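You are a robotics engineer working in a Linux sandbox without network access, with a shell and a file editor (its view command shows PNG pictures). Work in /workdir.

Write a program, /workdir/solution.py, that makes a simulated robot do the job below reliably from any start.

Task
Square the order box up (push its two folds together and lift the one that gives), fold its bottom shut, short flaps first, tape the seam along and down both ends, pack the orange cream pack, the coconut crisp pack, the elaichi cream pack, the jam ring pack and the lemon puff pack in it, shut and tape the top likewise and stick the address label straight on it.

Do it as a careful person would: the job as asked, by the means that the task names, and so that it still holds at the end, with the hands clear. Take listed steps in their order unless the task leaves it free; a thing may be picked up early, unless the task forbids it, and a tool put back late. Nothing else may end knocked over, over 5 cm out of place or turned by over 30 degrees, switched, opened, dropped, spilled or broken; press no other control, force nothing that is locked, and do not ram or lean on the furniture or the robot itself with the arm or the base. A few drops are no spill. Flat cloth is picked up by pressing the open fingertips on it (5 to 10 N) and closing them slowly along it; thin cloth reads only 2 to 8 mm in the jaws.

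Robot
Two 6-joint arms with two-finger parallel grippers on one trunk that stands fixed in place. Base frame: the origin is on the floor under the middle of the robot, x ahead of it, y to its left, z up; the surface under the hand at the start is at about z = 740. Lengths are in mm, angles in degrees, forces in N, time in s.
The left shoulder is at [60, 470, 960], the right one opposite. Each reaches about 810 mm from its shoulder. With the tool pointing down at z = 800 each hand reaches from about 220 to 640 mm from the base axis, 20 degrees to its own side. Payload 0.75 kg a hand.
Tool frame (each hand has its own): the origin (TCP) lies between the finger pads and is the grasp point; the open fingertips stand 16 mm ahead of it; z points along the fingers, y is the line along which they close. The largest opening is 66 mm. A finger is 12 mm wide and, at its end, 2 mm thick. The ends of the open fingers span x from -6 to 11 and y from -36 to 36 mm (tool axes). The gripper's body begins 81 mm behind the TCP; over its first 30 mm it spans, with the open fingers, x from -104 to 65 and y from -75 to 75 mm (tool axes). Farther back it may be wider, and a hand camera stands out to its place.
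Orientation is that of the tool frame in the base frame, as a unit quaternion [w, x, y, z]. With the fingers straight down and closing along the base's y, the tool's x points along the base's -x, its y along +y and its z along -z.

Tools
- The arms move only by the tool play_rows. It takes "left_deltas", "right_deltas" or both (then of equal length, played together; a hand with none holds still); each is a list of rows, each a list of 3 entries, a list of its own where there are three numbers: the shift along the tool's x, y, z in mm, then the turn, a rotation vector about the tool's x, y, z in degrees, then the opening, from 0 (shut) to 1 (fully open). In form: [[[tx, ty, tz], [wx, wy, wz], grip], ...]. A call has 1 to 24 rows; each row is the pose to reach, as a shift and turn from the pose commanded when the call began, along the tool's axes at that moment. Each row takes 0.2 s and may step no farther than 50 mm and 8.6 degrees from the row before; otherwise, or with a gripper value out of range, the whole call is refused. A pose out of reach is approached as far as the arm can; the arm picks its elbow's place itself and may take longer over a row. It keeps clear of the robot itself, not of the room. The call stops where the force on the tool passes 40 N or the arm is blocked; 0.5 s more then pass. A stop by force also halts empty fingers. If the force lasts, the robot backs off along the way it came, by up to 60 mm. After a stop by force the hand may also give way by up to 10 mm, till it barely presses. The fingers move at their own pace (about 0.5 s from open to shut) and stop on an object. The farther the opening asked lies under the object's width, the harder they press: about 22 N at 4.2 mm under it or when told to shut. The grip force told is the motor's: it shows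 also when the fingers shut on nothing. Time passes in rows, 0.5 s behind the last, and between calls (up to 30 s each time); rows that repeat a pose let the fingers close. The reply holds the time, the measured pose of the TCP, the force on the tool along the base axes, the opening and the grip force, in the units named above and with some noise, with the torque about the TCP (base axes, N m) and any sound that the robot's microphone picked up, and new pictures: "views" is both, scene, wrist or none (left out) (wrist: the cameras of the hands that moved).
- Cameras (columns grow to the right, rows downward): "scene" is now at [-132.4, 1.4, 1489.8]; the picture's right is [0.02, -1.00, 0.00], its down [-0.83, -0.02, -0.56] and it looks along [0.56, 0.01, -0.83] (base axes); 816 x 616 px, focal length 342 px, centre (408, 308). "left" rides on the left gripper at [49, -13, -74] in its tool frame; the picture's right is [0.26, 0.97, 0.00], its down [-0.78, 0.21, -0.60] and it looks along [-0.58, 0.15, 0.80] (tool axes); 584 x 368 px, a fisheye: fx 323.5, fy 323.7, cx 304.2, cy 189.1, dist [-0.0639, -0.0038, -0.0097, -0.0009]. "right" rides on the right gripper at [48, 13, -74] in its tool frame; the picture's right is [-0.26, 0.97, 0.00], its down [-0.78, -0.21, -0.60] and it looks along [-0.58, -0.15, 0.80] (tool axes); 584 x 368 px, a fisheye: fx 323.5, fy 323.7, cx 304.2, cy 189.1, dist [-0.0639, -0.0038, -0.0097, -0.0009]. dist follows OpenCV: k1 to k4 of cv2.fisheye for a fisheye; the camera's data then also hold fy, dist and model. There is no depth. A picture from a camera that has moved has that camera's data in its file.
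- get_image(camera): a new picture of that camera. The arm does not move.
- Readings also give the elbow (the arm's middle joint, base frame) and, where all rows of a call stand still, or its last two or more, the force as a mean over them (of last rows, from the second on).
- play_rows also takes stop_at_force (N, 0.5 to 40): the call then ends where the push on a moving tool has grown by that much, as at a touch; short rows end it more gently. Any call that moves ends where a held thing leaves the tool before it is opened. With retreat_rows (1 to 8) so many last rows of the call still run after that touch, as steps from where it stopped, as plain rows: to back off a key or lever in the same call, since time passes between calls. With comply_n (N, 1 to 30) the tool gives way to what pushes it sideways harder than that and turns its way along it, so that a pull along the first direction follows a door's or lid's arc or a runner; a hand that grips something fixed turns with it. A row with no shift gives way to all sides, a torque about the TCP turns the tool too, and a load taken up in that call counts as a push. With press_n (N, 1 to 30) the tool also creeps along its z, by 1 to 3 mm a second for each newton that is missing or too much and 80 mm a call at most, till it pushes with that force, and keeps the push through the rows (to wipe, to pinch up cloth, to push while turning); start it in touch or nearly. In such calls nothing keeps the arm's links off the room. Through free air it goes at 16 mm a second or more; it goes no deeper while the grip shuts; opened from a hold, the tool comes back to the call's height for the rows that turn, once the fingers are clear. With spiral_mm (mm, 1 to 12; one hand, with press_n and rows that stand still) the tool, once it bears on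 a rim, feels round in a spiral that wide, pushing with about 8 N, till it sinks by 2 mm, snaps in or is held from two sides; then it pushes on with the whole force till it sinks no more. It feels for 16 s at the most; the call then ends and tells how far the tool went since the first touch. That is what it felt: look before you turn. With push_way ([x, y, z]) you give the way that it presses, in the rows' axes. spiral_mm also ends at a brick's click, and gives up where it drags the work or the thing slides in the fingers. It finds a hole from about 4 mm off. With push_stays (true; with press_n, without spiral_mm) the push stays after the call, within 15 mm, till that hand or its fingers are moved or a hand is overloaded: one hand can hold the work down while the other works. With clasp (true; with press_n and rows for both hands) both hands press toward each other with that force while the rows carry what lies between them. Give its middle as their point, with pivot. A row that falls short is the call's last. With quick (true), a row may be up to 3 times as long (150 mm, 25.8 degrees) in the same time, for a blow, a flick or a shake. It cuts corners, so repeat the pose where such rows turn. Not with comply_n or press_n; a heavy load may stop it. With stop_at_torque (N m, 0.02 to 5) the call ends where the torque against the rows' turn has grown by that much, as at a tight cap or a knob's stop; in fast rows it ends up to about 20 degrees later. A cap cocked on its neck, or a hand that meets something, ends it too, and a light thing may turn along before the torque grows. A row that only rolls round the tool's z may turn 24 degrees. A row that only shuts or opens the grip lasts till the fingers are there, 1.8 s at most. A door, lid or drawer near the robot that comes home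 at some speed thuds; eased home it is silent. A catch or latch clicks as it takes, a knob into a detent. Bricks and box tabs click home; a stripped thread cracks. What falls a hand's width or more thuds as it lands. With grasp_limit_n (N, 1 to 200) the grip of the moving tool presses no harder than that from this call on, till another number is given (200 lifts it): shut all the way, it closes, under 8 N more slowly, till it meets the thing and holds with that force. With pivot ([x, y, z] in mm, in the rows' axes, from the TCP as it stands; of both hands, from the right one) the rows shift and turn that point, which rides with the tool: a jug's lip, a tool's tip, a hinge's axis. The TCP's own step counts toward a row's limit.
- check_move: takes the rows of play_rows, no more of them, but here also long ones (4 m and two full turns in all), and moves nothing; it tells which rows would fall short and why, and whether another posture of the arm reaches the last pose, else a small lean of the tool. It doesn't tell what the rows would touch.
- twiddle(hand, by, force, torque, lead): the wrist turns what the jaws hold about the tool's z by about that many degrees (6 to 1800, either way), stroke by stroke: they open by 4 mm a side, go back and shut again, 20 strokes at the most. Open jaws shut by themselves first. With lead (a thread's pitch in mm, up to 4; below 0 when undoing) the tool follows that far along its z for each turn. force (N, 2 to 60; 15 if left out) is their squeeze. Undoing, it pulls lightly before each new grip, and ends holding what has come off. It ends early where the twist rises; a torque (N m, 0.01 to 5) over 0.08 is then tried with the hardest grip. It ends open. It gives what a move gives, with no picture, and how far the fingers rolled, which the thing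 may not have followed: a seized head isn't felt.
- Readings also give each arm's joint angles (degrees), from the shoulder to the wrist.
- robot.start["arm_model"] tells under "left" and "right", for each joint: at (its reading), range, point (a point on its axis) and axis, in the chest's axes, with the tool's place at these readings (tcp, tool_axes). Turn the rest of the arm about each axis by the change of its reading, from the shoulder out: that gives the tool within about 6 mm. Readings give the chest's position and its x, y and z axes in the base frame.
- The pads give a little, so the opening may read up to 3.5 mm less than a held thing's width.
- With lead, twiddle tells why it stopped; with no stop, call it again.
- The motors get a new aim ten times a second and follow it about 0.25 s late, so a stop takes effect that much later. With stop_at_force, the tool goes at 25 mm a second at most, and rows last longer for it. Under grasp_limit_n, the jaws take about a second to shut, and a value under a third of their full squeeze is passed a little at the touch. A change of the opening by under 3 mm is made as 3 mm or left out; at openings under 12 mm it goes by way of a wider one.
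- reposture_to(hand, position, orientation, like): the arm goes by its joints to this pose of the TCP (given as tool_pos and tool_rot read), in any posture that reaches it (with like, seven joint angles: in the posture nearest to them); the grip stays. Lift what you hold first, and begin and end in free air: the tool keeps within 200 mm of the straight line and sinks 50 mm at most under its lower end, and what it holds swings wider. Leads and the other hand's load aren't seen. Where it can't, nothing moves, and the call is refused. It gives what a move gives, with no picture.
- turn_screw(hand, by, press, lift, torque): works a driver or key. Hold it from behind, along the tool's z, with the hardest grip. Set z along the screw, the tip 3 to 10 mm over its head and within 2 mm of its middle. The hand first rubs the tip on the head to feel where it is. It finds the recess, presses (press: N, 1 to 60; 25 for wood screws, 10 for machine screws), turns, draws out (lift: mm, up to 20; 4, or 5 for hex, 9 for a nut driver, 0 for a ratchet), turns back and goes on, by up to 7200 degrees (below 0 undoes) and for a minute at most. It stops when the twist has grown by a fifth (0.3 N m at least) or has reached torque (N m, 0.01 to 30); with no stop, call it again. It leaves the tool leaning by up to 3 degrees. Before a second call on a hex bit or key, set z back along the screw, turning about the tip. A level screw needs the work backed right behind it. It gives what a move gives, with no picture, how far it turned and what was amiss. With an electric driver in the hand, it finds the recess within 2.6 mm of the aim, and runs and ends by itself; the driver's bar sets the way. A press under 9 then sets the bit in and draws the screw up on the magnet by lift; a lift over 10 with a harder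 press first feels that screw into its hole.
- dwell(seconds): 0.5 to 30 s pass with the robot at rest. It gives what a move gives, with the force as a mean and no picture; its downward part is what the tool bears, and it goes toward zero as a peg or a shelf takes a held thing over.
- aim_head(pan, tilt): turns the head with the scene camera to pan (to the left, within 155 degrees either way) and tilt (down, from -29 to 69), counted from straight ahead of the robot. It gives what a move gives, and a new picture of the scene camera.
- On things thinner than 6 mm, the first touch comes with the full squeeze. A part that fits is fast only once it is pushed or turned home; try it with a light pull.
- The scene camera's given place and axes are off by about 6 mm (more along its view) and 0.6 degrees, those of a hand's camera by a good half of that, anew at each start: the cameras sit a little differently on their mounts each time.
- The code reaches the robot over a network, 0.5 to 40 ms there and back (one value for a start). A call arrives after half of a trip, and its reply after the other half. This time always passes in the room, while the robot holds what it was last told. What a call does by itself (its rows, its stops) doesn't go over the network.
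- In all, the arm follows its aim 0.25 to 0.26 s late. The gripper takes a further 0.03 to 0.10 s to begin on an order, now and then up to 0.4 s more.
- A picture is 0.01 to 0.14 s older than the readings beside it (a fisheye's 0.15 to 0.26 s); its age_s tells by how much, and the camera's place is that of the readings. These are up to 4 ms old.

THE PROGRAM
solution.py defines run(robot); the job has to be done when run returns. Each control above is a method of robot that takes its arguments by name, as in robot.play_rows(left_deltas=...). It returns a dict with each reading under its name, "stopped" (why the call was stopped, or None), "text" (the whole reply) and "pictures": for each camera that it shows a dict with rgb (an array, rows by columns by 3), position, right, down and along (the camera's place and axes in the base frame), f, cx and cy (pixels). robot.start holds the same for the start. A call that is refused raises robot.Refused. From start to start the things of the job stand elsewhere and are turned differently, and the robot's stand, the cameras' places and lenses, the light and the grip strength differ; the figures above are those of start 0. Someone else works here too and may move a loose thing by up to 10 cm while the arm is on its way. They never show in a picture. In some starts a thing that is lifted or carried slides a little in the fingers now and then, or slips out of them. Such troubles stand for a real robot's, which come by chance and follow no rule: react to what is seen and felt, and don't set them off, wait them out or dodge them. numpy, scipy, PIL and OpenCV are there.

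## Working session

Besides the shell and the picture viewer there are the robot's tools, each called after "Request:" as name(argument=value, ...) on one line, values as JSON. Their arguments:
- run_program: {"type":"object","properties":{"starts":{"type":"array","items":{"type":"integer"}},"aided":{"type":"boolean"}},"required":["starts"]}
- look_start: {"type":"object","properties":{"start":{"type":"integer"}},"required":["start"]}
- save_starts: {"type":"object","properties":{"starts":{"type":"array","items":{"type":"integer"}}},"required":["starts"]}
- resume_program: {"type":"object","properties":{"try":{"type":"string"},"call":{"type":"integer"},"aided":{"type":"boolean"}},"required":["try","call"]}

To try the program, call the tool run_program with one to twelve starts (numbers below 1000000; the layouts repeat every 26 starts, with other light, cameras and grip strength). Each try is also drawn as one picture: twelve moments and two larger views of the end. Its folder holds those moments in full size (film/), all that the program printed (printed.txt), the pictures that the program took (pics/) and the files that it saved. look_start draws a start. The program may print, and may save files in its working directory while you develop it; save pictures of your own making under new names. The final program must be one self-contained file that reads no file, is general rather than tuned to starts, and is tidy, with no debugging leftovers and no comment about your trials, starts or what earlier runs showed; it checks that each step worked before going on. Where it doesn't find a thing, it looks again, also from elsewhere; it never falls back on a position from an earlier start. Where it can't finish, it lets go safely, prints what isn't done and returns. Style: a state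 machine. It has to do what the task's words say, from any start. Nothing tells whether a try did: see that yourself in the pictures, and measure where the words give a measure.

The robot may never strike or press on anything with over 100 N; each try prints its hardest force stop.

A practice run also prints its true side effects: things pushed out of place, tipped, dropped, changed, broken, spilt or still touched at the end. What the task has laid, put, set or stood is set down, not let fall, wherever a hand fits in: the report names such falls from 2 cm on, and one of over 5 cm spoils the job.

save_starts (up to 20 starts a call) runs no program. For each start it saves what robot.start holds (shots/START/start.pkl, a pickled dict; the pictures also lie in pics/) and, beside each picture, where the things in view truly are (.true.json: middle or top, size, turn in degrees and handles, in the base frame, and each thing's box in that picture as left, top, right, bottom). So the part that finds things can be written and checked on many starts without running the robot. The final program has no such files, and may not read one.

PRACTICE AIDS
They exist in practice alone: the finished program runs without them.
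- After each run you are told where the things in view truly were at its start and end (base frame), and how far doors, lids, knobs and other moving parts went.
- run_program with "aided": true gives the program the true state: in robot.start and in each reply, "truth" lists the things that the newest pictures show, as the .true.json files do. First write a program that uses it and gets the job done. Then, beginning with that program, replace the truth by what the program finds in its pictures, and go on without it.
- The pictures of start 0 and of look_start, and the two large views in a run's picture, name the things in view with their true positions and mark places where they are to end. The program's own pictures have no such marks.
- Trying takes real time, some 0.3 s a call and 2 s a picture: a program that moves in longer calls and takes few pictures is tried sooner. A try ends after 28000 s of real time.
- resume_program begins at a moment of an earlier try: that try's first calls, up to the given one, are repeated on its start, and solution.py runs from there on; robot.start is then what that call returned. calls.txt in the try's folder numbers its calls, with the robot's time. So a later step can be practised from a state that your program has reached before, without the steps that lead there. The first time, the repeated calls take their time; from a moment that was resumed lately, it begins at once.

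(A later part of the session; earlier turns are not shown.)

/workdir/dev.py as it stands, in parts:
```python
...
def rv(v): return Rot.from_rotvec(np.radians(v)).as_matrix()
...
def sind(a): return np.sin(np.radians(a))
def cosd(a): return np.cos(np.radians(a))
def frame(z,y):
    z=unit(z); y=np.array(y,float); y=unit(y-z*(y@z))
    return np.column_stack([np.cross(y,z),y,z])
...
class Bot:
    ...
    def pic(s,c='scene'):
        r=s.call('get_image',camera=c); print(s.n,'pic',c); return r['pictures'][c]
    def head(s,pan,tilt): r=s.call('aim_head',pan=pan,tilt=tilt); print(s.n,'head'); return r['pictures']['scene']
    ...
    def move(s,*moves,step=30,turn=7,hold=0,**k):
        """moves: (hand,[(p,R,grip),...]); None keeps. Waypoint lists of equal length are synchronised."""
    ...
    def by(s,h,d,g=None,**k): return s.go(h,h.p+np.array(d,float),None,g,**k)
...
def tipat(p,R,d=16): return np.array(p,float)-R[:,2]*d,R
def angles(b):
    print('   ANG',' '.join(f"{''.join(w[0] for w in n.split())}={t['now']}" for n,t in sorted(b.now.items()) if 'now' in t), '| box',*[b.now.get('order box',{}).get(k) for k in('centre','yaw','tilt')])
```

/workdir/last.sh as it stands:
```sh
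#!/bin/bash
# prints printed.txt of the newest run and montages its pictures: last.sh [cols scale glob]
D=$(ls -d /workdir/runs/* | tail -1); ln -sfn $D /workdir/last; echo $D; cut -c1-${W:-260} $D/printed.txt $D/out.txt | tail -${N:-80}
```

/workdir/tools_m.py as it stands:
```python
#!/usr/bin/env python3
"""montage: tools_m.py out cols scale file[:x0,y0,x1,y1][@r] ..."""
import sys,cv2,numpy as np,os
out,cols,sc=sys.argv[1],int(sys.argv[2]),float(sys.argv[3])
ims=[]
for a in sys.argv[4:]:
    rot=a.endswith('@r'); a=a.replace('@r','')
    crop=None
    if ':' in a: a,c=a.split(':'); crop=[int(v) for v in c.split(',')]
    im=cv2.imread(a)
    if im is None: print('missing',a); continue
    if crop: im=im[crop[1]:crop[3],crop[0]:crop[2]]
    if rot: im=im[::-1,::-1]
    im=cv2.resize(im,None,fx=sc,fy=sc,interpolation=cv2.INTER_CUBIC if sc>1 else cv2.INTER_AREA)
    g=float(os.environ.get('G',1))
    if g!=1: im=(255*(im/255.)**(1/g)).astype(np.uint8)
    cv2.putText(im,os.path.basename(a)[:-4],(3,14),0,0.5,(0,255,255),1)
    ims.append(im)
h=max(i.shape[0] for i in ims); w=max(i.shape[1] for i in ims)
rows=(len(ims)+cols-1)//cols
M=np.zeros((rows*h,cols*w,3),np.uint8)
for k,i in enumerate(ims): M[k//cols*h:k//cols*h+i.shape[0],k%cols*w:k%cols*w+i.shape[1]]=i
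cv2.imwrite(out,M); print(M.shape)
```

Request:
run_program(starts=[1], aided=true)

```text
start 1: the program ran to its end; ended at 35 s after 17 calls; force stops 0; side effects: order box left is still touched; picture: runs/011_start1/film.png
truly, at the start (base frame, mm): order box middle [421.0, 104.0, 742.0], turned -84.0 degrees; orange cream pack middle [313.0, 355.0, 766.0], turned -84.0 degrees; order box inside top [374.0, 99.0, 833.0], turned -84.0 degrees; coconut crisp pack middle [376.0, 367.0, 766.0], turned -87.0 degrees; elaichi cream pack middle [440.0, 367.0, 766.0], turned -83.0 degrees; jam ring pack middle [503.0, 379.0, 766.0], turned -86.0 degrees; lemon puff pack middle [568.0, 379.0, 766.0], turned -84.0 degrees; address label middle [637.0, -190.0, 815.0], turned -90.0 degrees; order box back bottom flap middle [340.0, -85.0, 752.0], turned to 0.0 degrees (shut 90.0, open 0.0); order box back wall middle [438.0, -75.0, 752.0], turned to 178.0 degrees (shut 90.0, open 0.0); order box front bottom flap middle [322.0, 94.0, 742.0], turned to 0.0 degrees (shut 90.0, open 0.0); order box left bottom flap middle [322.0, 135.0, 749.0], turned to 0.0 degrees (shut 90.0, open 0.0); order box left wall middle [417.0, 144.0, 749.0], turned to 2.0 degrees (shut 90.0, open 0.0); order tray middle [440.0, 370.0, 746.0], turned -85.0 degrees; order box back top flap middle [537.0, -65.0, 752.0], turned to 0.0 degrees (shut 90.0, open 0.0); order box front top flap middle [519.0, 114.0, 742.0], turned to 0.0 degrees (shut 90.0, open 0.0)
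truly, at the end (base frame, mm): order box middle [423.0, 98.0, 742.0], turned -85.0 degrees; orange cream pack middle [313.0, 355.0, 766.0], turned -84.0 degrees; order box inside top [376.0, 94.0, 833.0], turned -85.0 degrees; coconut crisp pack middle [376.0, 367.0, 766.0], turned -87.0 degrees; elaichi cream pack middle [440.0, 367.0, 766.0], turned -83.0 degrees; jam ring pack middle [503.0, 379.0, 766.0], turned -86.0 degrees; lemon puff pack middle [568.0, 379.0, 766.0], turned -84.0 degrees; address label middle [637.0, -190.0, 815.0], turned -90.0 degrees; order box left wall middle [419.0, 138.0, 749.0], turned to 2.0 degrees (shut 90.0, open 0.0); order tray middle [440.0, 370.0, 746.0], turned -85.0 degrees; order box left bottom flap middle [325.0, 130.0, 749.0], turned to 0.0 degrees (shut 90.0, open 0.0); order box left top flap middle [514.0, 146.0, 749.0], turned to 0.0 degrees (shut 90.0, open 0.0); order box back wall middle [438.0, -81.0, 752.0], turned to 178.0 degrees (shut 90.0, open 0.0); order box front bottom flap middle [324.0, 90.0, 742.0], turned to 0.0 degrees (shut 90.0, open 0.0); order box front top flap middle [521.0, 107.0, 742.0], turned to 0.0 degrees (shut 90.0, open 0.0); order box back top flap middle [536.0, -73.0, 752.0], turned to 0.0 degrees (shut 90.0, open 0.0)
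truly, parts that move: order box back bottom flap turns from 90 (shut) to 0 (open) degrees: 0 at the start, 0 to 0 on the way, 0 at the end; order box back wall turns from 90 (shut) to 0 (open) degrees: 178 at the start, 178 to 178 on the way, 178 at the end; order box front bottom flap turns from 90 (shut) to 0 (open) degrees: 0 at the start, 0 to 0 on the way, 0 at the end; order box left bottom flap turns from 90 (shut) to 0 (open) degrees: 0 at the start, 0 to 0 on the way, 0 at the end; order box left wall turns from 90 (shut) to 0 (open) degrees: 2 at the start, 2 to 2 on the way, 2 at the end; order box back top flap turns from 90 (shut) to 0 (open) degrees: 0 at the start, 0 to 0 on the way, 0 at the end; order box front top flap turns from 90 (shut) to 0 (open) degrees: 0 at the start, 0 to 0 on the way, 0 at the end; order box left top flap turns from 90 (shut) to 0 (open) degrees: 0 at the start, 0 to 0 on the way, 0 at the end
```

```bash
cd /workdir; ./last.sh | grep -v "pic"; G=1.2 ./tools_m.py tmp/m.png 3 1.3 $(ls last/p/*scene.png | tail -5 | sed 's/$/:220,170,620,420/')
```

```text
/workdir/runs/011_start1
1 head
2 t4.5 L m[408.6 251.9 863.3] e[3.  1.2 4.3] er[ 0.  -0.4 -0.4] F[0.3 0.  1.2] o53.0 q[ 24  15 113  25  44 103] | R m[ 455.2 -223.3  858.7] e[-0.3  0.9  0.8] er[ 0.4 -0.   0.4] F[ 1.4  1.1 -0.6] o53.0 q[20 26 99 38 54 81]  
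3 t5.7 L m[410.2 251.1 793.3] e[4.6 0.4 4.3] er[-0.1 -0.4 -0.2] F[ 0.  -0.1  1.7] o53.0 q[ 24  24 115  32  34  94] | R m[ 457.2 -222.5  794.4] e[1.7 1.7 6.5] er[ 0.8 -0.6  0.1] F[0.5 0.4 1.5] o53.0 q[ 20  34 100  43  46  72]  
4 t6.4 L m[406.  250.  783.7] e[ 5.  -0.2  3.9] er[-0.1 -0.6 -0.3] F[ 1.  -0.1  0.6] o53.0 q[ 24  26 116  33  33  93]  
5 t7.1 R m[ 454.1 -224.   782.7] e[0.3 2.  5.9] er[ 0.9 -0.1 -0.1] F[-0.7  0.8  0.8] o53.0 q[ 20  35 100  43  46  72]  
6 t8.7 L m[405.2 250.4 758.3] e[4.2 0.2 4.5] er[-0.  -0.3 -0.3] F[0.9 0.  0.9] o53.0 q[ 24  29 116  37  30  89] | R m[ 455.6 -223.7  763.5] e[ 1.8  2.3 12.7] er[ 0.6  0.4 -1.8] F[-7.5 -3.1 20.3] o53.0 q[ 20  38 100  45  44  72]  
   ANG bw=178.0 lbf=0.0 ltf=0.0 lw=2.0 rtf=-0.0 rw=2.0 | box [421.0, 104.0, 742.0] -84.0 0
7 t10.1 L m[404.2 240.3 756.1] e[1.8 4.  2.3] er[ 0.  -0.  -0.1] F[-2.8  2.3  3.1] o53.1 q[ 26  30 115  36  30  91] | R m[ 461.3 -219.4  763.7] e[ 9.  -7.3 12.9] er[ 0.7 -0.2 -2.4] F[-5.2 -6.1 19.2] o53.0 q[20 38 99 45 43 73]  
   ANG bw=178.0 lbf=0.0 ltf=0.0 lw=2.0 rtf=-0.0 rw=2.0 | box [422.0, 100.0, 742.0] -85.0 0
8 t11.4 R m[ 446.3 -201.8  773.3] e[-5.1  1.7 -7.7] er[ 0.2  1.2 -0. ] F[ 1.   0.6 -1.7] o53.0 q[23 37 99 43 45 76]  
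   ANG bw=178.0 lbf=0.0 lw=2.0 rbf=-0.0 rtf=-0.0 rw=2.0 | box [422.0, 100.0, 742.0] -85.0 0
9 t13.6 R m[ 444.1 -184.6  827.5] e[ -5.2  -1.7 -10.3] er[-0.1  1.6 -0.2] F[-0.2  0.1 -2.2] o53.0 q[25 31 97 38 50 85]  
   ANG bw=178.0 lbf=0.0 ltf=0.0 lw=2.0 rbf=-0.0 rtf=-0.0 rw=2.0 | box [422.0, 100.0, 742.0] -85.0 0
10 t16.5 R m[ 440. -122.  893.] e[-2.6 -2.4 -8.5] er[-0.2  1.1 -0.2] F[-1.1  0.2 -1.3] o53.0 q[ 32  29  86  32  57 101]  
   ANG bw=178.0 fbf=0.0 ftf=0.0 lbf=0.0 ltf=0.0 lw=2.0 rw=2.0 | box [422.0, 99.0, 742.0] -85.0 0
11 t19.7 R m[432.  -34.2 927.1] e[-1.5 -1.2  2.3] er[ 0.3  0.1 -0.1] F[-3.9 -3.5  0.1] o53.0 q[ 41  35  69  28  62 115]  
   ANG bw=178.0 fbf=0.0 ftf=0.0 lbf=0.0 ltf=0.0 lw=2.0 rw=2.0 | box [423.0, 99.0, 742.0] -85.0 0
12 t22.8 R m[ 441.  -118.9  894.6] e[-1.6  0.7 -6.9] er[-0.3  1.1  0.1] F[ 4.3  2.2 -0.2] o53.0 q[ 33  29  85  32  58 101]  
   ANG bw=178.0 fbf=0.0 ftf=0.0 lbf=0.0 ltf=0.0 lw=2.0 rw=2.0 | box [423.0, 99.0, 742.0] -85.0 0
13 t26.0 R m[427.4  10.6 921.5] e[-1.4 -1.1  2.6] er[ 0.2  0.1 -0.1] F[-3.9 -4.  -0.4] o53.0 q[ 45  42  58  26  64 121]  
   ANG bbf=0.0 bw=178.0 fbf=0.0 ftf=0.0 lbf=0.0 ltf=0.0 lw=2.0 | box [423.0, 99.0, 742.0] -85.0 0
14 t29.1 R m[ 441.4 -119.1  894.6] e[-1.2  0.5 -6.9] er[-0.3  1.1  0.1] F[ 4.3  2.  -0.4] o53.0 q[ 33  29  85  32  58 101]  
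   ANG bw=178.0 fbf=0.0 ftf=0.0 lbf=0.0 ltf=0.0 lw=2.0 rw=2.0 | box [423.0, 99.0, 742.0] -85.0 0
15 t32.3 R m[423.8  52.6 904.1] e[-0.6 -0.9  2.6] er[0.2 0.  0.1] F[-3.7 -4.8 -0.9] o53.0 q[ 48  50  45  24  66 126]  
   ANG bbf=0.0 bw=178.0 fbf=0.0 ftf=0.0 lbf=0.0 ltf=0.0 lw=2.0 | box [423.0, 98.0, 742.0] -85.0 0
16 t35.4 R m[ 441.7 -119.4  894.4] e[-0.9  0.2 -7.1] er[-0.2  1.   0.1] F[ 3.7  1.5 -0.4] o53.0 q[ 33  29  85  32  57 101]  
   ANG bw=178.0 fbf=0.0 ftf=0.0 lbf=0.0 ltf=0.0 lw=2.0 rw=2.0 | box [423.0, 98.0, 742.0] -85.0 0
   ANG bw=178.0 fbf=0.0 ftf=0.0 lbf=0.0 ltf=0.0 lw=2.0 rw=2.0 | box [423.0, 98.0, 742.0] -85.0 0
   T order box {'centre': [423.0, 98.0, 742.0], 'size': [260.0, 106.0, 4.0], 'yaw': -85.0, 'tilt': 0}
   T left wall {'centre': [419.0, 138.0, 749.0], 'axis': [-1.0, -0.08, 0.0], 'pivot': [427.0, 49.0, 750.0], 'now': 2.0}
   T left bottom flap {'centre': [325.0, 130.0, 749.0], 'handles': [[290.0, 98.0, 750.0]], 'axis': [0.08, -1.0, 0.04], 'pivot': [370.0, 134.0, 749.0], 'now': 0.0}
   T left top flap {'centre': [514.0, 146.0, 749.0], 'handles': [[551.0, 149.0, 749.0]], 'axis': [-0.08, 1.0, -0.04], 'pivot': [469.0, 142.0, 749.0], 'now': 0.0}
   T back wall {'centre': [438.0, -81.0, 752.0], 'axis': [-1.0, -0.08, 0.0], 'pivot': [449.0, -210.0, 750.0], 'now': 178.0}
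   T right wall {'centre': [441.0, -121.0, 745.0], 'axis': [-1.0, -0.08, 0.0], 'pivot': [434.0, -31.0, 743.0], 'now': 2.0}
   T front bottom flap {'centre': [324.0, 90.0, 742.0], 'handles': [[284.0, 129.0, 742.0]], 'axis': [-0.08, 1.0, 0.0], 'pivot': [370.0, 94.0, 742.0], 'now': 0.0}
   T front top flap {'centre': [521.0, 107.0, 742.0], 'handles': [[558.0, 110.0, 742.0]], 'axis': [0.08, -1.0, 0.0], 'pivot': [476.0, 103.0, 742.0], 'now': 0.0}
(650, 1560, 3)
```

```bash
cd /workdir
cat > solution.py <<'E'
import sys; sys.path.insert(0,'/workdir')
from dev import *
def run(robot):
    b=Bot(robot); L,R=b.L,b.R
    t=b.truth['order box']; c=np.array(t['centre']); c[2]=740; ex,ey,_=rv([0,0,t['yaw']+90]).T
    b.head(0,52)
    RL=frame(-Z*cosd(20)-ey*sind(20),-ex); RR=frame(-Z*cosd(30)+ey*sind(30),ex)
    pl=c+ey*142+Z*4; pr=c-ey*322+Z*4
    b.move((L,[tipat(pl+Z*100,RL)+(0.8,)]),(R,[tipat(pr+Z*100,RR)+(0.8,)]))
    b.move((L,[tipat(pl+Z*20,RL)]),(R,[tipat(pr+Z*20,RR)]))
    for h in(L,R): b.by(h,-Z*40,step=3,stop_at_force=6)
    b.move((L,[(L.p-ey*14,)]),(R,[(R.p+ey*14,)]),step=4); angles(b)
    b.move((L,[(L.p-ey*6,)]),(R,[(R.p+ey*6,)]),step=4,views='both'); angles(b)
    r0=R.p.copy(); l0=L.p.copy()
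    def arc(th): return r0+174*(ey*(1-cosd(th))+Z*sind(th))+ey*8*min(1,th/5)
    for a0,a1 in((0,5),(5,10),(10,30),(30,60)):
        b.move((R,[(arc(th),) for th in np.arange(a0+2.5,a1+.1,2.5)]),views='scene'); angles(b)
    for a0,a1 in((60,90),(90,60),(60,105),(105,60),(60,120),(120,60)):
        b.move((R,[(arc(th),) for th in np.linspace(a0,a1,12)[1:]]),hold=2); angles(b)
    b.pic(); angles(b)
E

```

```text
(no output)
```

Request:
run_program(starts=[1], aided=true)

```text
start 1: the program ran to its end; ended at 40 s after 18 calls; force stops 0; side effects: order box left is still touched; picture: runs/012_start1/film.png
truly, at the start (base frame, mm): order box middle [421.0, 104.0, 742.0], turned -84.0 degrees; orange cream pack middle [313.0, 355.0, 766.0], turned -84.0 degrees; order box inside top [374.0, 99.0, 833.0], turned -84.0 degrees; coconut crisp pack middle [376.0, 367.0, 766.0], turned -87.0 degrees; elaichi cream pack middle [440.0, 367.0, 766.0], turned -83.0 degrees; jam ring pack middle [503.0, 379.0, 766.0], turned -86.0 degrees; lemon puff pack middle [568.0, 379.0, 766.0], turned -84.0 degrees; address label middle [637.0, -190.0, 815.0], turned -90.0 degrees; order box back bottom flap middle [340.0, -85.0, 752.0], turned to 0.0 degrees (shut 90.0, open 0.0); order box back wall middle [438.0, -75.0, 752.0], turned to 178.0 degrees (shut 90.0, open 0.0); order box front bottom flap middle [322.0, 94.0, 742.0], turned to 0.0 degrees (shut 90.0, open 0.0); order box left bottom flap middle [322.0, 135.0, 749.0], turned to 0.0 degrees (shut 90.0, open 0.0); order box left wall middle [417.0, 144.0, 749.0], turned to 2.0 degrees (shut 90.0, open 0.0); order tray middle [440.0, 370.0, 746.0], turned -85.0 degrees; order box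 back top flap middle [537.0, -65.0, 752.0], turned to 0.0 degrees (shut 90.0, open 0.0); order box front top flap middle [519.0, 114.0, 742.0], turned to 0.0 degrees (shut 90.0, open 0.0)
truly, at the end (base frame, mm): order box middle [420.0, 89.0, 742.0], turned -83.0 degrees; orange cream pack middle [313.0, 355.0, 766.0], turned -84.0 degrees; order box inside top [373.0, 83.0, 833.0], turned -83.0 degrees; coconut crisp pack middle [376.0, 367.0, 766.0], turned -87.0 degrees; elaichi cream pack middle [440.0, 367.0, 766.0], turned -83.0 degrees; jam ring pack middle [503.0, 379.0, 766.0], turned -86.0 degrees; lemon puff pack middle [568.0, 379.0, 766.0], turned -84.0 degrees; address label middle [637.0, -190.0, 815.0], turned -90.0 degrees; order box left wall middle [415.0, 129.0, 749.0], turned to 2.0 degrees (shut 90.0, open 0.0); order box left top flap middle [509.0, 140.0, 749.0], turned to 0.0 degrees (shut 90.0, open 0.0); order tray middle [440.0, 370.0, 746.0], turned -85.0 degrees; order box left bottom flap middle [321.0, 117.0, 749.0], turned to 0.0 degrees (shut 90.0, open 0.0); order box back wall middle [443.0, -90.0, 752.0], turned to 178.0 degrees (shut 90.0, open 0.0); order box front top flap middle [518.0, 101.0, 742.0], turned to 0.0 degrees (shut 90.0, open 0.0); order box front bottom flap middle [322.0, 76.0, 742.0], turned to 0.0 degrees (shut 90.0, open 0.0); order box back top flap middle [541.0, -77.0, 752.0], turned to 0.0 degrees (shut 90.0, open 0.0)
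truly, parts that move: order box back bottom flap turns from 90 (shut) to 0 (open) degrees: 0 at the start, 0 to 0 on the way, 0 at the end; order box back wall turns from 90 (shut) to 0 (open) degrees: 178 at the start, 178 to 178 on the way, 178 at the end; order box front bottom flap turns from 90 (shut) to 0 (open) degrees: 0 at the start, 0 to 0 on the way, 0 at the end; order box left bottom flap turns from 90 (shut) to 0 (open) degrees: 0 at the start, 0 to 0 on the way, 0 at the end; order box left wall turns from 90 (shut) to 0 (open) degrees: 2 at the start, 2 to 2 on the way, 2 at the end; order box back top flap turns from 90 (shut) to 0 (open) degrees: 0 at the start, 0 to 0 on the way, 0 at the end; order box front top flap turns from 90 (shut) to 0 (open) degrees: 0 at the start, 0 to 0 on the way, 0 at the end; order box left top flap turns from 90 (shut) to 0 (open) degrees: 0 at the start, 0 to 0 on the way, 0 at the end
```

```bash
cd /workdir; W=330 ./last.sh | grep -v "pic"; G=1.2 ./tools_m.py tmp/m.png 3 1.3 $(ls last/p/*scene.png | tail -6 | sed 's/$/:220,170,620,420/')
```

```text
/workdir/runs/012_start1
1 head
2 t4.5 L m[408.  251.5 863.7] e[2.4 0.8 4.7] er[ 0.2 -0.8 -0.5] F[ 0.3 -0.1  1.2] o53.0 q[ 24  15 113  24  44 103] | R m[ 454.4 -222.9  857.2] e[-1.1  1.3 -0.7] er[0.3 0.2 0.6] F[ 1.9  1.4 -0.9] o53.0 q[20 26 99 38 54 81]  
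3 t5.7 L m[409.1 250.1 783.5] e[ 3.5 -0.6  4.5] er[-0.1 -0.6 -0.4] F[-0.1 -0.3  1.6] o53.0 q[ 24  26 115  33  33  92] | R m[ 456.1 -221.4  784.8] e[0.6 2.8 6.9] er[ 1.  -0.3  0.2] F[0.4 0.5 1.5] o53.0 q[ 20  35 100  45  45  71]  
4 t8.8 L m[409.3 250.2 753.1] e[0. 0. 0.] er[0. 0. 0.] F[ 1.3 -1.   1.3] o53.2 q[ 24  30 115  38  29  87] stopped in row 13 (left hand): the force on the tool changed by as much as was asked; the commanded pose now lies on the row's line, as far along as the tool got {'stopped in row 13 (left hand)': "the force on the tool chang
5 t11.3 R m[ 455.8 -221.6  766.2] e[0. 0. 0.] er[0. 0. 0.] F[-1.3  0.2  1.8] o53.0 q[ 20  38 100  46  44  69] stopped in row 10 (right hand): the force on the tool changed by as much as was asked; the commanded pose now lies on the row's line, as far along as the tool got {'stopped in row 10 (right hand)': "the force on the tool
6 t12.6 L m[410.3 239.4 755.5] e[-0.5  3.1  2.4] er[ 0.  -0.2  0. ] F[-1.4  1.6  1.5] o53.0 q[ 25  31 114  37  29  90] | R m[ 452.7 -208.6  767.8] e[-1.6 -0.9  1.6] er[0.1 0.2 0.2] F[-2.6 -0.8  0.6] o53.0 q[ 22  38 100  46  43  70]  
   ANG bbf=0.0 btf=0.0 bw=178.0 lbf=0.0 ltf=0.0 lw=2.0 | box [420.0, 96.0, 742.0] -83.0 0
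7 t13.6 L m[410.5 233.5 754.5] e[-0.9  3.2  1.4] er[ 0.  -0.2  0. ] F[-1.7  1.3  0.2] o53.0 q[ 26  31 113  36  29  91] | R m[ 452.4 -202.8  768.2] e[-1.3 -1.1  2. ] er[0.1 0.4 0.2] F[-2.2 -1.   1.3] o53.0 q[22 38 99 46 43 71]  
   ANG bbf=0.0 btf=0.0 bw=178.0 lbf=0.0 ltf=0.0 lw=2.0 | box [420.0, 90.0, 742.0] -83.0 0
8 t14.6 R m[ 447.7 -196.8  770.1] e[ -5.1  -3.7 -11.3] er[-0.6  1.2 -0.1] F[-0.5  1.4 -2.8] o53.0 q[23 38 99 45 44 74]  
   ANG bbf=0.0 btf=0.0 bw=178.0 lbf=0.0 ltf=0.0 lw=2.0 | box [420.0, 90.0, 742.0] -83.0 0
9 t15.5 R m[ 448.3 -194.4  785.7] e[ -4.3  -3.3 -10.7] er[-0.7  1.3 -0.1] F[-0.2  0.3 -2.8] o53.0 q[24 36 99 44 45 76]  
   ANG bbf=0.0 btf=0.0 bw=178.0 lbf=0.0 ltf=0.0 lw=2.0 | box [420.0, 90.0, 742.0] -83.0 0
10 t17.7 R m[ 446.8 -173.   841.8] e[ -3.6  -2.4 -11.4] er[-0.8  1.3 -0.1] F[ 0.   0.4 -2.2] o53.0 q[26 30 96 38 50 86]  
   ANG bbf=0.0 btf=0.0 bw=178.0 ftf=0.0 lbf=0.0 ltf=0.0 lw=2.0 | box [420.0, 90.0, 742.0] -83.0 0
11 t20.7 R m[ 442.1 -109.5  907.1] e[-1.7 -2.3 -9.8] er[-0.8  0.9 -0.1] F[-0.5  0.  -2.4] o53.0 q[ 34  28  84  32  57 102]  
   ANG bbf=0.0 bw=178.0 fbf=0.0 ftf=0.0 lbf=0.0 ltf=0.0 lw=2.0 | box [420.0, 90.0, 742.0] -83.0 0
12 t23.8 R m[435.  -22.9 939.5] e[ 0.3 -2.2 -0.7] er[-0.4 -0.1 -0. ] F[-3.6 -2.9 -1. ] o53.0 q[ 42  35  66  28  62 116]  
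   ANG btf=0.0 bw=178.0 fbf=0.0 ftf=0.0 lbf=0.0 ltf=0.0 lw=2.0 | box [420.0, 89.0, 742.0] -83.0 0
13 t27.0 R m[ 443.7 -107.5  907.1] e[-0.1 -0.3 -9.8] er[-1.   0.9  0.3] F[ 5.   2.7 -0.7] o53.0 q[ 34  29  83  32  58 102]  
   ANG btf=0.0 bw=178.0 fbf=0.0 ftf=0.0 lbf=0.0 ltf=0.0 lw=2.0 | box [420.0, 89.0, 742.0] -83.0 0
14 t30.1 R m[431.2  22.7 933. ] e[ 1.2 -1.4 -1.3] er[-0.5 -0.  -0. ] F[-3.9 -4.8 -0.9] o53.0 q[ 46  43  54  25  65 122]  
   ANG btf=0.0 bw=178.0 fbf=0.0 ftf=0.0 lbf=0.0 ltf=0.0 lw=2.0 | box [420.0, 89.0, 742.0] -83.0 0
15 t33.3 R m[ 443.8 -107.5  907.7] e[ 0.  -0.3 -9.2] er[-1.   0.8  0.2] F[ 4.1  3.4 -0.4] o53.0 q[ 34  29  83  32  58 102]  
   ANG btf=0.0 bw=178.0 fbf=0.0 ftf=0.0 lbf=0.0 ltf=0.0 lw=2.0 | box [420.0, 89.0, 742.0] -83.0 0
16 t36.4 R m[426.7  64.4 916.1] e[ 1.1 -1.4 -0.8] er[-0.5 -0.2  0.1] F[-4.8 -6.1 -1. ] o53.0 q[ 49  52  39  23  68 128]  
   ANG btf=0.0 bw=178.0 fbf=0.0 ftf=0.0 lbf=0.0 ltf=0.0 lw=2.0 | box [420.0, 89.0, 742.0] -83.0 0
17 t39.5 R m[ 444.3 -107.7  907. ] e[ 0.5 -0.5 -9.9] er[-1.   0.8  0.2] F[4.1 2.9 0.1] o53.0 q[ 34  29  83  32  58 102]  
   ANG btf=0.0 bw=178.0 fbf=0.0 ftf=0.0 lbf=0.0 ltf=0.0 lw=2.0 | box [420.0, 89.0, 742.0] -83.0 0
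   ANG btf=0.0 bw=178.0 fbf=0.0 ftf=0.0 lbf=0.0 ltf=0.0 lw=2.0 | box [420.0, 89.0, 742.0] -83.0 0
(650, 1560, 3)
```

```bash
cd /workdir; ls; cat dev.py
```

```text
__pycache__
cams.py
dev.py
last
last.sh
pics
runs
shots
solution.py
start0
tmp
tools_m.py
import numpy as np, pickle, json, os, sys
from scipy.spatial.transform import Rotation as Rot
np.set_printoptions(precision=1,suppress=True,linewidth=200)
A=lambda *v: np.array(v,float)
X,Y,Z=np.eye(3)
def unit(v): v=np.array(v,float); return v/np.linalg.norm(v)
def quat(R):
    q=Rot.from_matrix(R).as_quat(); return [float(q[3]),float(q[0]),float(q[1]),float(q[2])]
def mat(q): return Rot.from_quat([q[1],q[2],q[3],q[0]]).as_matrix()
def rv(v): return Rot.from_rotvec(np.radians(v)).as_matrix()
def rvec(R): return np.degrees(Rot.from_matrix(R).as_rotvec())
def sind(a): return np.sin(np.radians(a))
def cosd(a): return np.cos(np.radians(a))
def frame(z,y):
    z=unit(z); y=np.array(y,float); y=unit(y-z*(y@z))
    return np.column_stack([np.cross(y,z),y,z])
def framex(z,x):
    z=unit(z); x=np.array(x,float); x=unit(x-z*(x@z))
    return np.column_stack([x,np.cross(z,x),z])
SH={'left':A(60,470,960),'right':A(60,-470,960)}
def ik(hand,p,R):
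    """all elbow-up solutions (waist(+ to left), shoulder, elbow, roll, pitch, roll) or []"""
    w=p-200*R[:,2]-SH[hand]; r=np.hypot(w[0],w[1]); d=np.linalg.norm(w)
    if d>605.5: return []
    q1=np.degrees(np.arctan2(w[1],w[0]))
    a=np.degrees(np.arccos((305.9**2+d*d-300**2)/(2*305.9*d))); e=180-np.degrees(np.arccos((305.9**2+300**2-d*d)/(2*305.9*300)))
    up=np.degrees(np.arctan2(r,w[2]))-a; q2=up-11.25; q3=e+11.25
    F=rv([0,0,q1])@rv([0,q2+q3-90,0]); M=F.T@np.column_stack([R[:,2],R[:,1],-R[:,0]])
    e=Rot.from_matrix(M).as_euler('XYX',degrees=True); wr=lambda v:(v+180)%360-180
    return [A(q1,q2,q3,e[0],e[1],e[2]),A(q1,q2,q3,wr(e[0]+180),-e[1],wr(e[2]+180))]
import builtins
_out=[None]
def print(*a):
    if _out[0] is None: return builtins.print(*a)
    builtins.print(*a,file=_out[0],flush=True)
def lookpose(hand,target,direction,dist,up=(0,0,1)):
    s=-1 if hand=='left' else 1
    cam=np.array([48.5,13*s,-74]); al=unit([-0.58,-0.15*s,0.8]); dn=unit([-0.78,-0.21*s,-0.6])
    R=frame(direction,up)@frame(al,dn).T
    return np.array(target)-unit(direction)*dist-R@cam,R
class Hand:
    def __init__(s,name,r):
        s.name=name; s.read(r); s.p=s.mp.copy(); s.R=s.mR.copy(); s.grip=min(1,s.opening/66)
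    def read(s,r):
        n=s.name; s.mp=np.array(r[n+'_tool_pos']); s.mR=mat(r[n+'_tool_rot']); s.opening=r[n+'_opening']
        s.F=np.array(r[n+'_wrist_force']); s.T=np.array(r[n+'_ft_torque']); s.q=np.array(r[n+'_joint angles'])[[0,1,3,4,5,6]]
    def __str__(s): return f'{s.name[0].upper()} m{s.mp} e{s.mp-s.p} er{rvec(s.mR@s.R.T)} F{s.F} o{s.opening} q{s.q.round().astype(int)}'
class Bot:
    def __init__(s,robot,resume=None):
        _out[0]=open('out.txt','w')
        s.robot=robot; s.Refused=robot.Refused; s.n=0; s.log=[]; s.last=robot.start; s.truth={}; s.pics={}
        s.L=Hand('left',robot.start); s.R=Hand('right',robot.start); s.verbose=True
        if resume:
            log=pickle.load(open(f'/workdir/runs/{resume[0]}/log.pkl','rb'))
            s.log=[e for e in log if e['n']<=resume[1]]; e=s.log[-1]; s.n=e['n']
            for h in(s.L,s.R): h.p,h.R,h.grip=e['cmd'][h.name]
        s.take(robot.start)
    def take(s,r):
        if 'left_tool_pos' in r: s.last=r; s.L.read(r); s.R.read(r)
        if r.get('truth'): s.truth.update({t['name'].replace('order box ',''):t for t in r['truth']}); s.now={t['name'].replace('order box ',''):t for t in r['truth']}
        s.pics.update(r.get('pictures') or {})
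        for c,d in (r.get('pictures') or {}).items():
            import cv2
            os.makedirs('p',exist_ok=True); f=f'p/{s.n:03d}_{c}'; cv2.imwrite(f+'.png',d['rgb'][...,::-1]); pickle.dump({a:b for a,b in d.items() if a!='rgb'},open(f+'.pkl','wb'))
    def call(s,name,**k):
        s.n+=1
        try: r=getattr(s.robot,name)(**k)
        except s.Refused as e:
            s.n-=1; print('REFUSED',name,e); raise
        s.take(r)
        s.log.append(dict(n=s.n,name=name,k=k,r={a:b for a,b in r.items() if a!='pictures'})); s.save()
        return r
    def save(s):
        s.log[-1]['cmd']={h.name:(h.p.copy(),h.R.copy(),h.grip) for h in(s.L,s.R)}
        pickle.dump(s.log,open('log.pkl','wb'))
    def show(s,hs,r):
        if s.verbose:
            ex={k:v for k,v in r.items() if k not in('text','pictures','truth','time','stopped') and not k.startswith(('left_','right_','chest','head')) and 'joints allow' not in k and 'stops so' not in k}
            print(s.n,f't{r.get("time")}',' | '.join(map(str,hs)),r['stopped'] or '',ex or '')
    def pic(s,c='scene'):
        r=s.call('get_image',camera=c); print(s.n,'pic',c); return r['pictures'][c]
    def head(s,pan,tilt): r=s.call('aim_head',pan=pan,tilt=tilt); print(s.n,'head'); return r['pictures']['scene']
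    def repost(s,h,p,R,like=None):
        k=dict(like=like) if like is not None else {}
        r=s.call('reposture_to',hand=h.name,position=[float(v) for v in p],orientation=quat(R),**k)
        h.p,h.R=np.array(p,float),R.copy(); s.save(); s.show([h],r); return r
    def move(s,*moves,step=30,turn=7,hold=0,**k):
        """moves: (hand,[(p,R,grip),...]); None keeps. Waypoint lists of equal length are synchronised."""
        nw=max(len(w) for _,w in moves); rows={h.name:[] for h,_ in moves}; cur={h.name:(h.p,h.R,h.grip) for h,_ in moves}
        for i in range(nw):
            nxt={};n=1
            for h,w in moves:
                c=cur[h.name]; t=list(w[min(i,len(w)-1)])+[None]*2
                t=tuple(c[j] if t[j] is None else t[j] for j in range(3)); nxt[h.name]=(np.array(t[0],float),t[1],t[2])
                n=max(n,int(np.ceil(np.linalg.norm(t[0]-c[0])/step-1e-6)),int(np.ceil(np.linalg.norm(rvec(c[1].T@t[1]))/turn-1e-6)))
            for h,_ in moves:
                c,t=cur[h.name],nxt[h.name]; w=rvec(c[1].T@t[1])
                rows[h.name]+=[(c[0]+(t[0]-c[0])*j/n,c[1]@rv(w*j/n),t[2]) for j in range(1,n+1)]
            cur=nxt
        for h,_ in moves: rows[h.name]+=[rows[h.name][-1]]*hold
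        N=len(rows[moves[0][0].name]); views=k.pop('views',None)
        for i in range(0,N,24):
            a={h.name+'_deltas':[[(h.R.T@(p-h.p)).tolist(),rvec(h.R.T@R).tolist(),float(g)] for p,R,g in rows[h.name][i:i+24]] for h,_ in moves}
            if views and i+24>=N: a['views']=views
            off={h.name:(h.p-h.mp,h.R@h.mR.T) for h,_ in moves}
            r=s.call('play_rows',**a,**k)
            for h,_ in moves:
                h.p,h.R,h.grip=rows[h.name][i:i+24][-1]
                if r['stopped'] or 'press_n' in k or 'comply_n' in k: h.p=h.mp.copy(); h.R=h.mR.copy()
            s.save(); s.show([h for h,_ in moves],r)
            if r['stopped']: break
        return r
    def go(s,h,p=None,R=None,g=None,**k): return s.move((h,[(p,R,g)]),**k)
    def by(s,h,d,g=None,**k): return s.go(h,h.p+np.array(d,float),None,g,**k)
    def settle(s,h,p,R,n=1):
        for _ in range(n): s.go(h,h.p+(p-h.mp),R@h.mR.T@h.R)
    def tell(s,*names):
        for n,t in s.now.items():
            if any(k in n for k in names): print('   T',n,{k:v for k,v in t.items() if k not in('name','box','moves','shut_open','foot_top_z')})

def gun_in_hand(b):
    """roller centre and gun axes in the measured tool frame, from truth, assuming v = tool y"""
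    g=b.truth['red tape gun']; h=b.R; c=h.mR.T@(np.array(g['centre'])-h.mp); d=h.mR.T@(np.array(g['centre'])-g['handles'][0])
    a=np.degrees(np.arctan2(d[2],-d[0])); u=A(-cosd(a),0,sind(a)); G=np.column_stack([u,Y,np.cross(u,Y)])
    print('   gun pivot',round(a,1),'side',round(d[1]-17.3,1),'centre in tool (gun axes)',G.T@c)
    return c+G@A(141.5,-50.5,0),G
def gun_pose(rol,G,p,d,lean):
    """tool pose that puts the roller centre at p, running toward d, handle leaning forward by lean"""
    d=unit(d); u=-Z*cosd(lean)-d*sind(lean); v=-d*cosd(lean)+Z*sind(lean)
    R=np.column_stack([u,v,np.cross(u,v)])@G.T
    return np.array(p)-R@rol,R
def tipat(p,R,d=16): return np.array(p,float)-R[:,2]*d,R
def angles(b):
    print('   ANG',' '.join(f"{''.join(w[0] for w in n.split())}={t['now']}" for n,t in sorted(b.now.items()) if 'now' in t), '| box',*[b.now.get('order box',{}).get(k) for k in('centre','yaw','tilt')])
```

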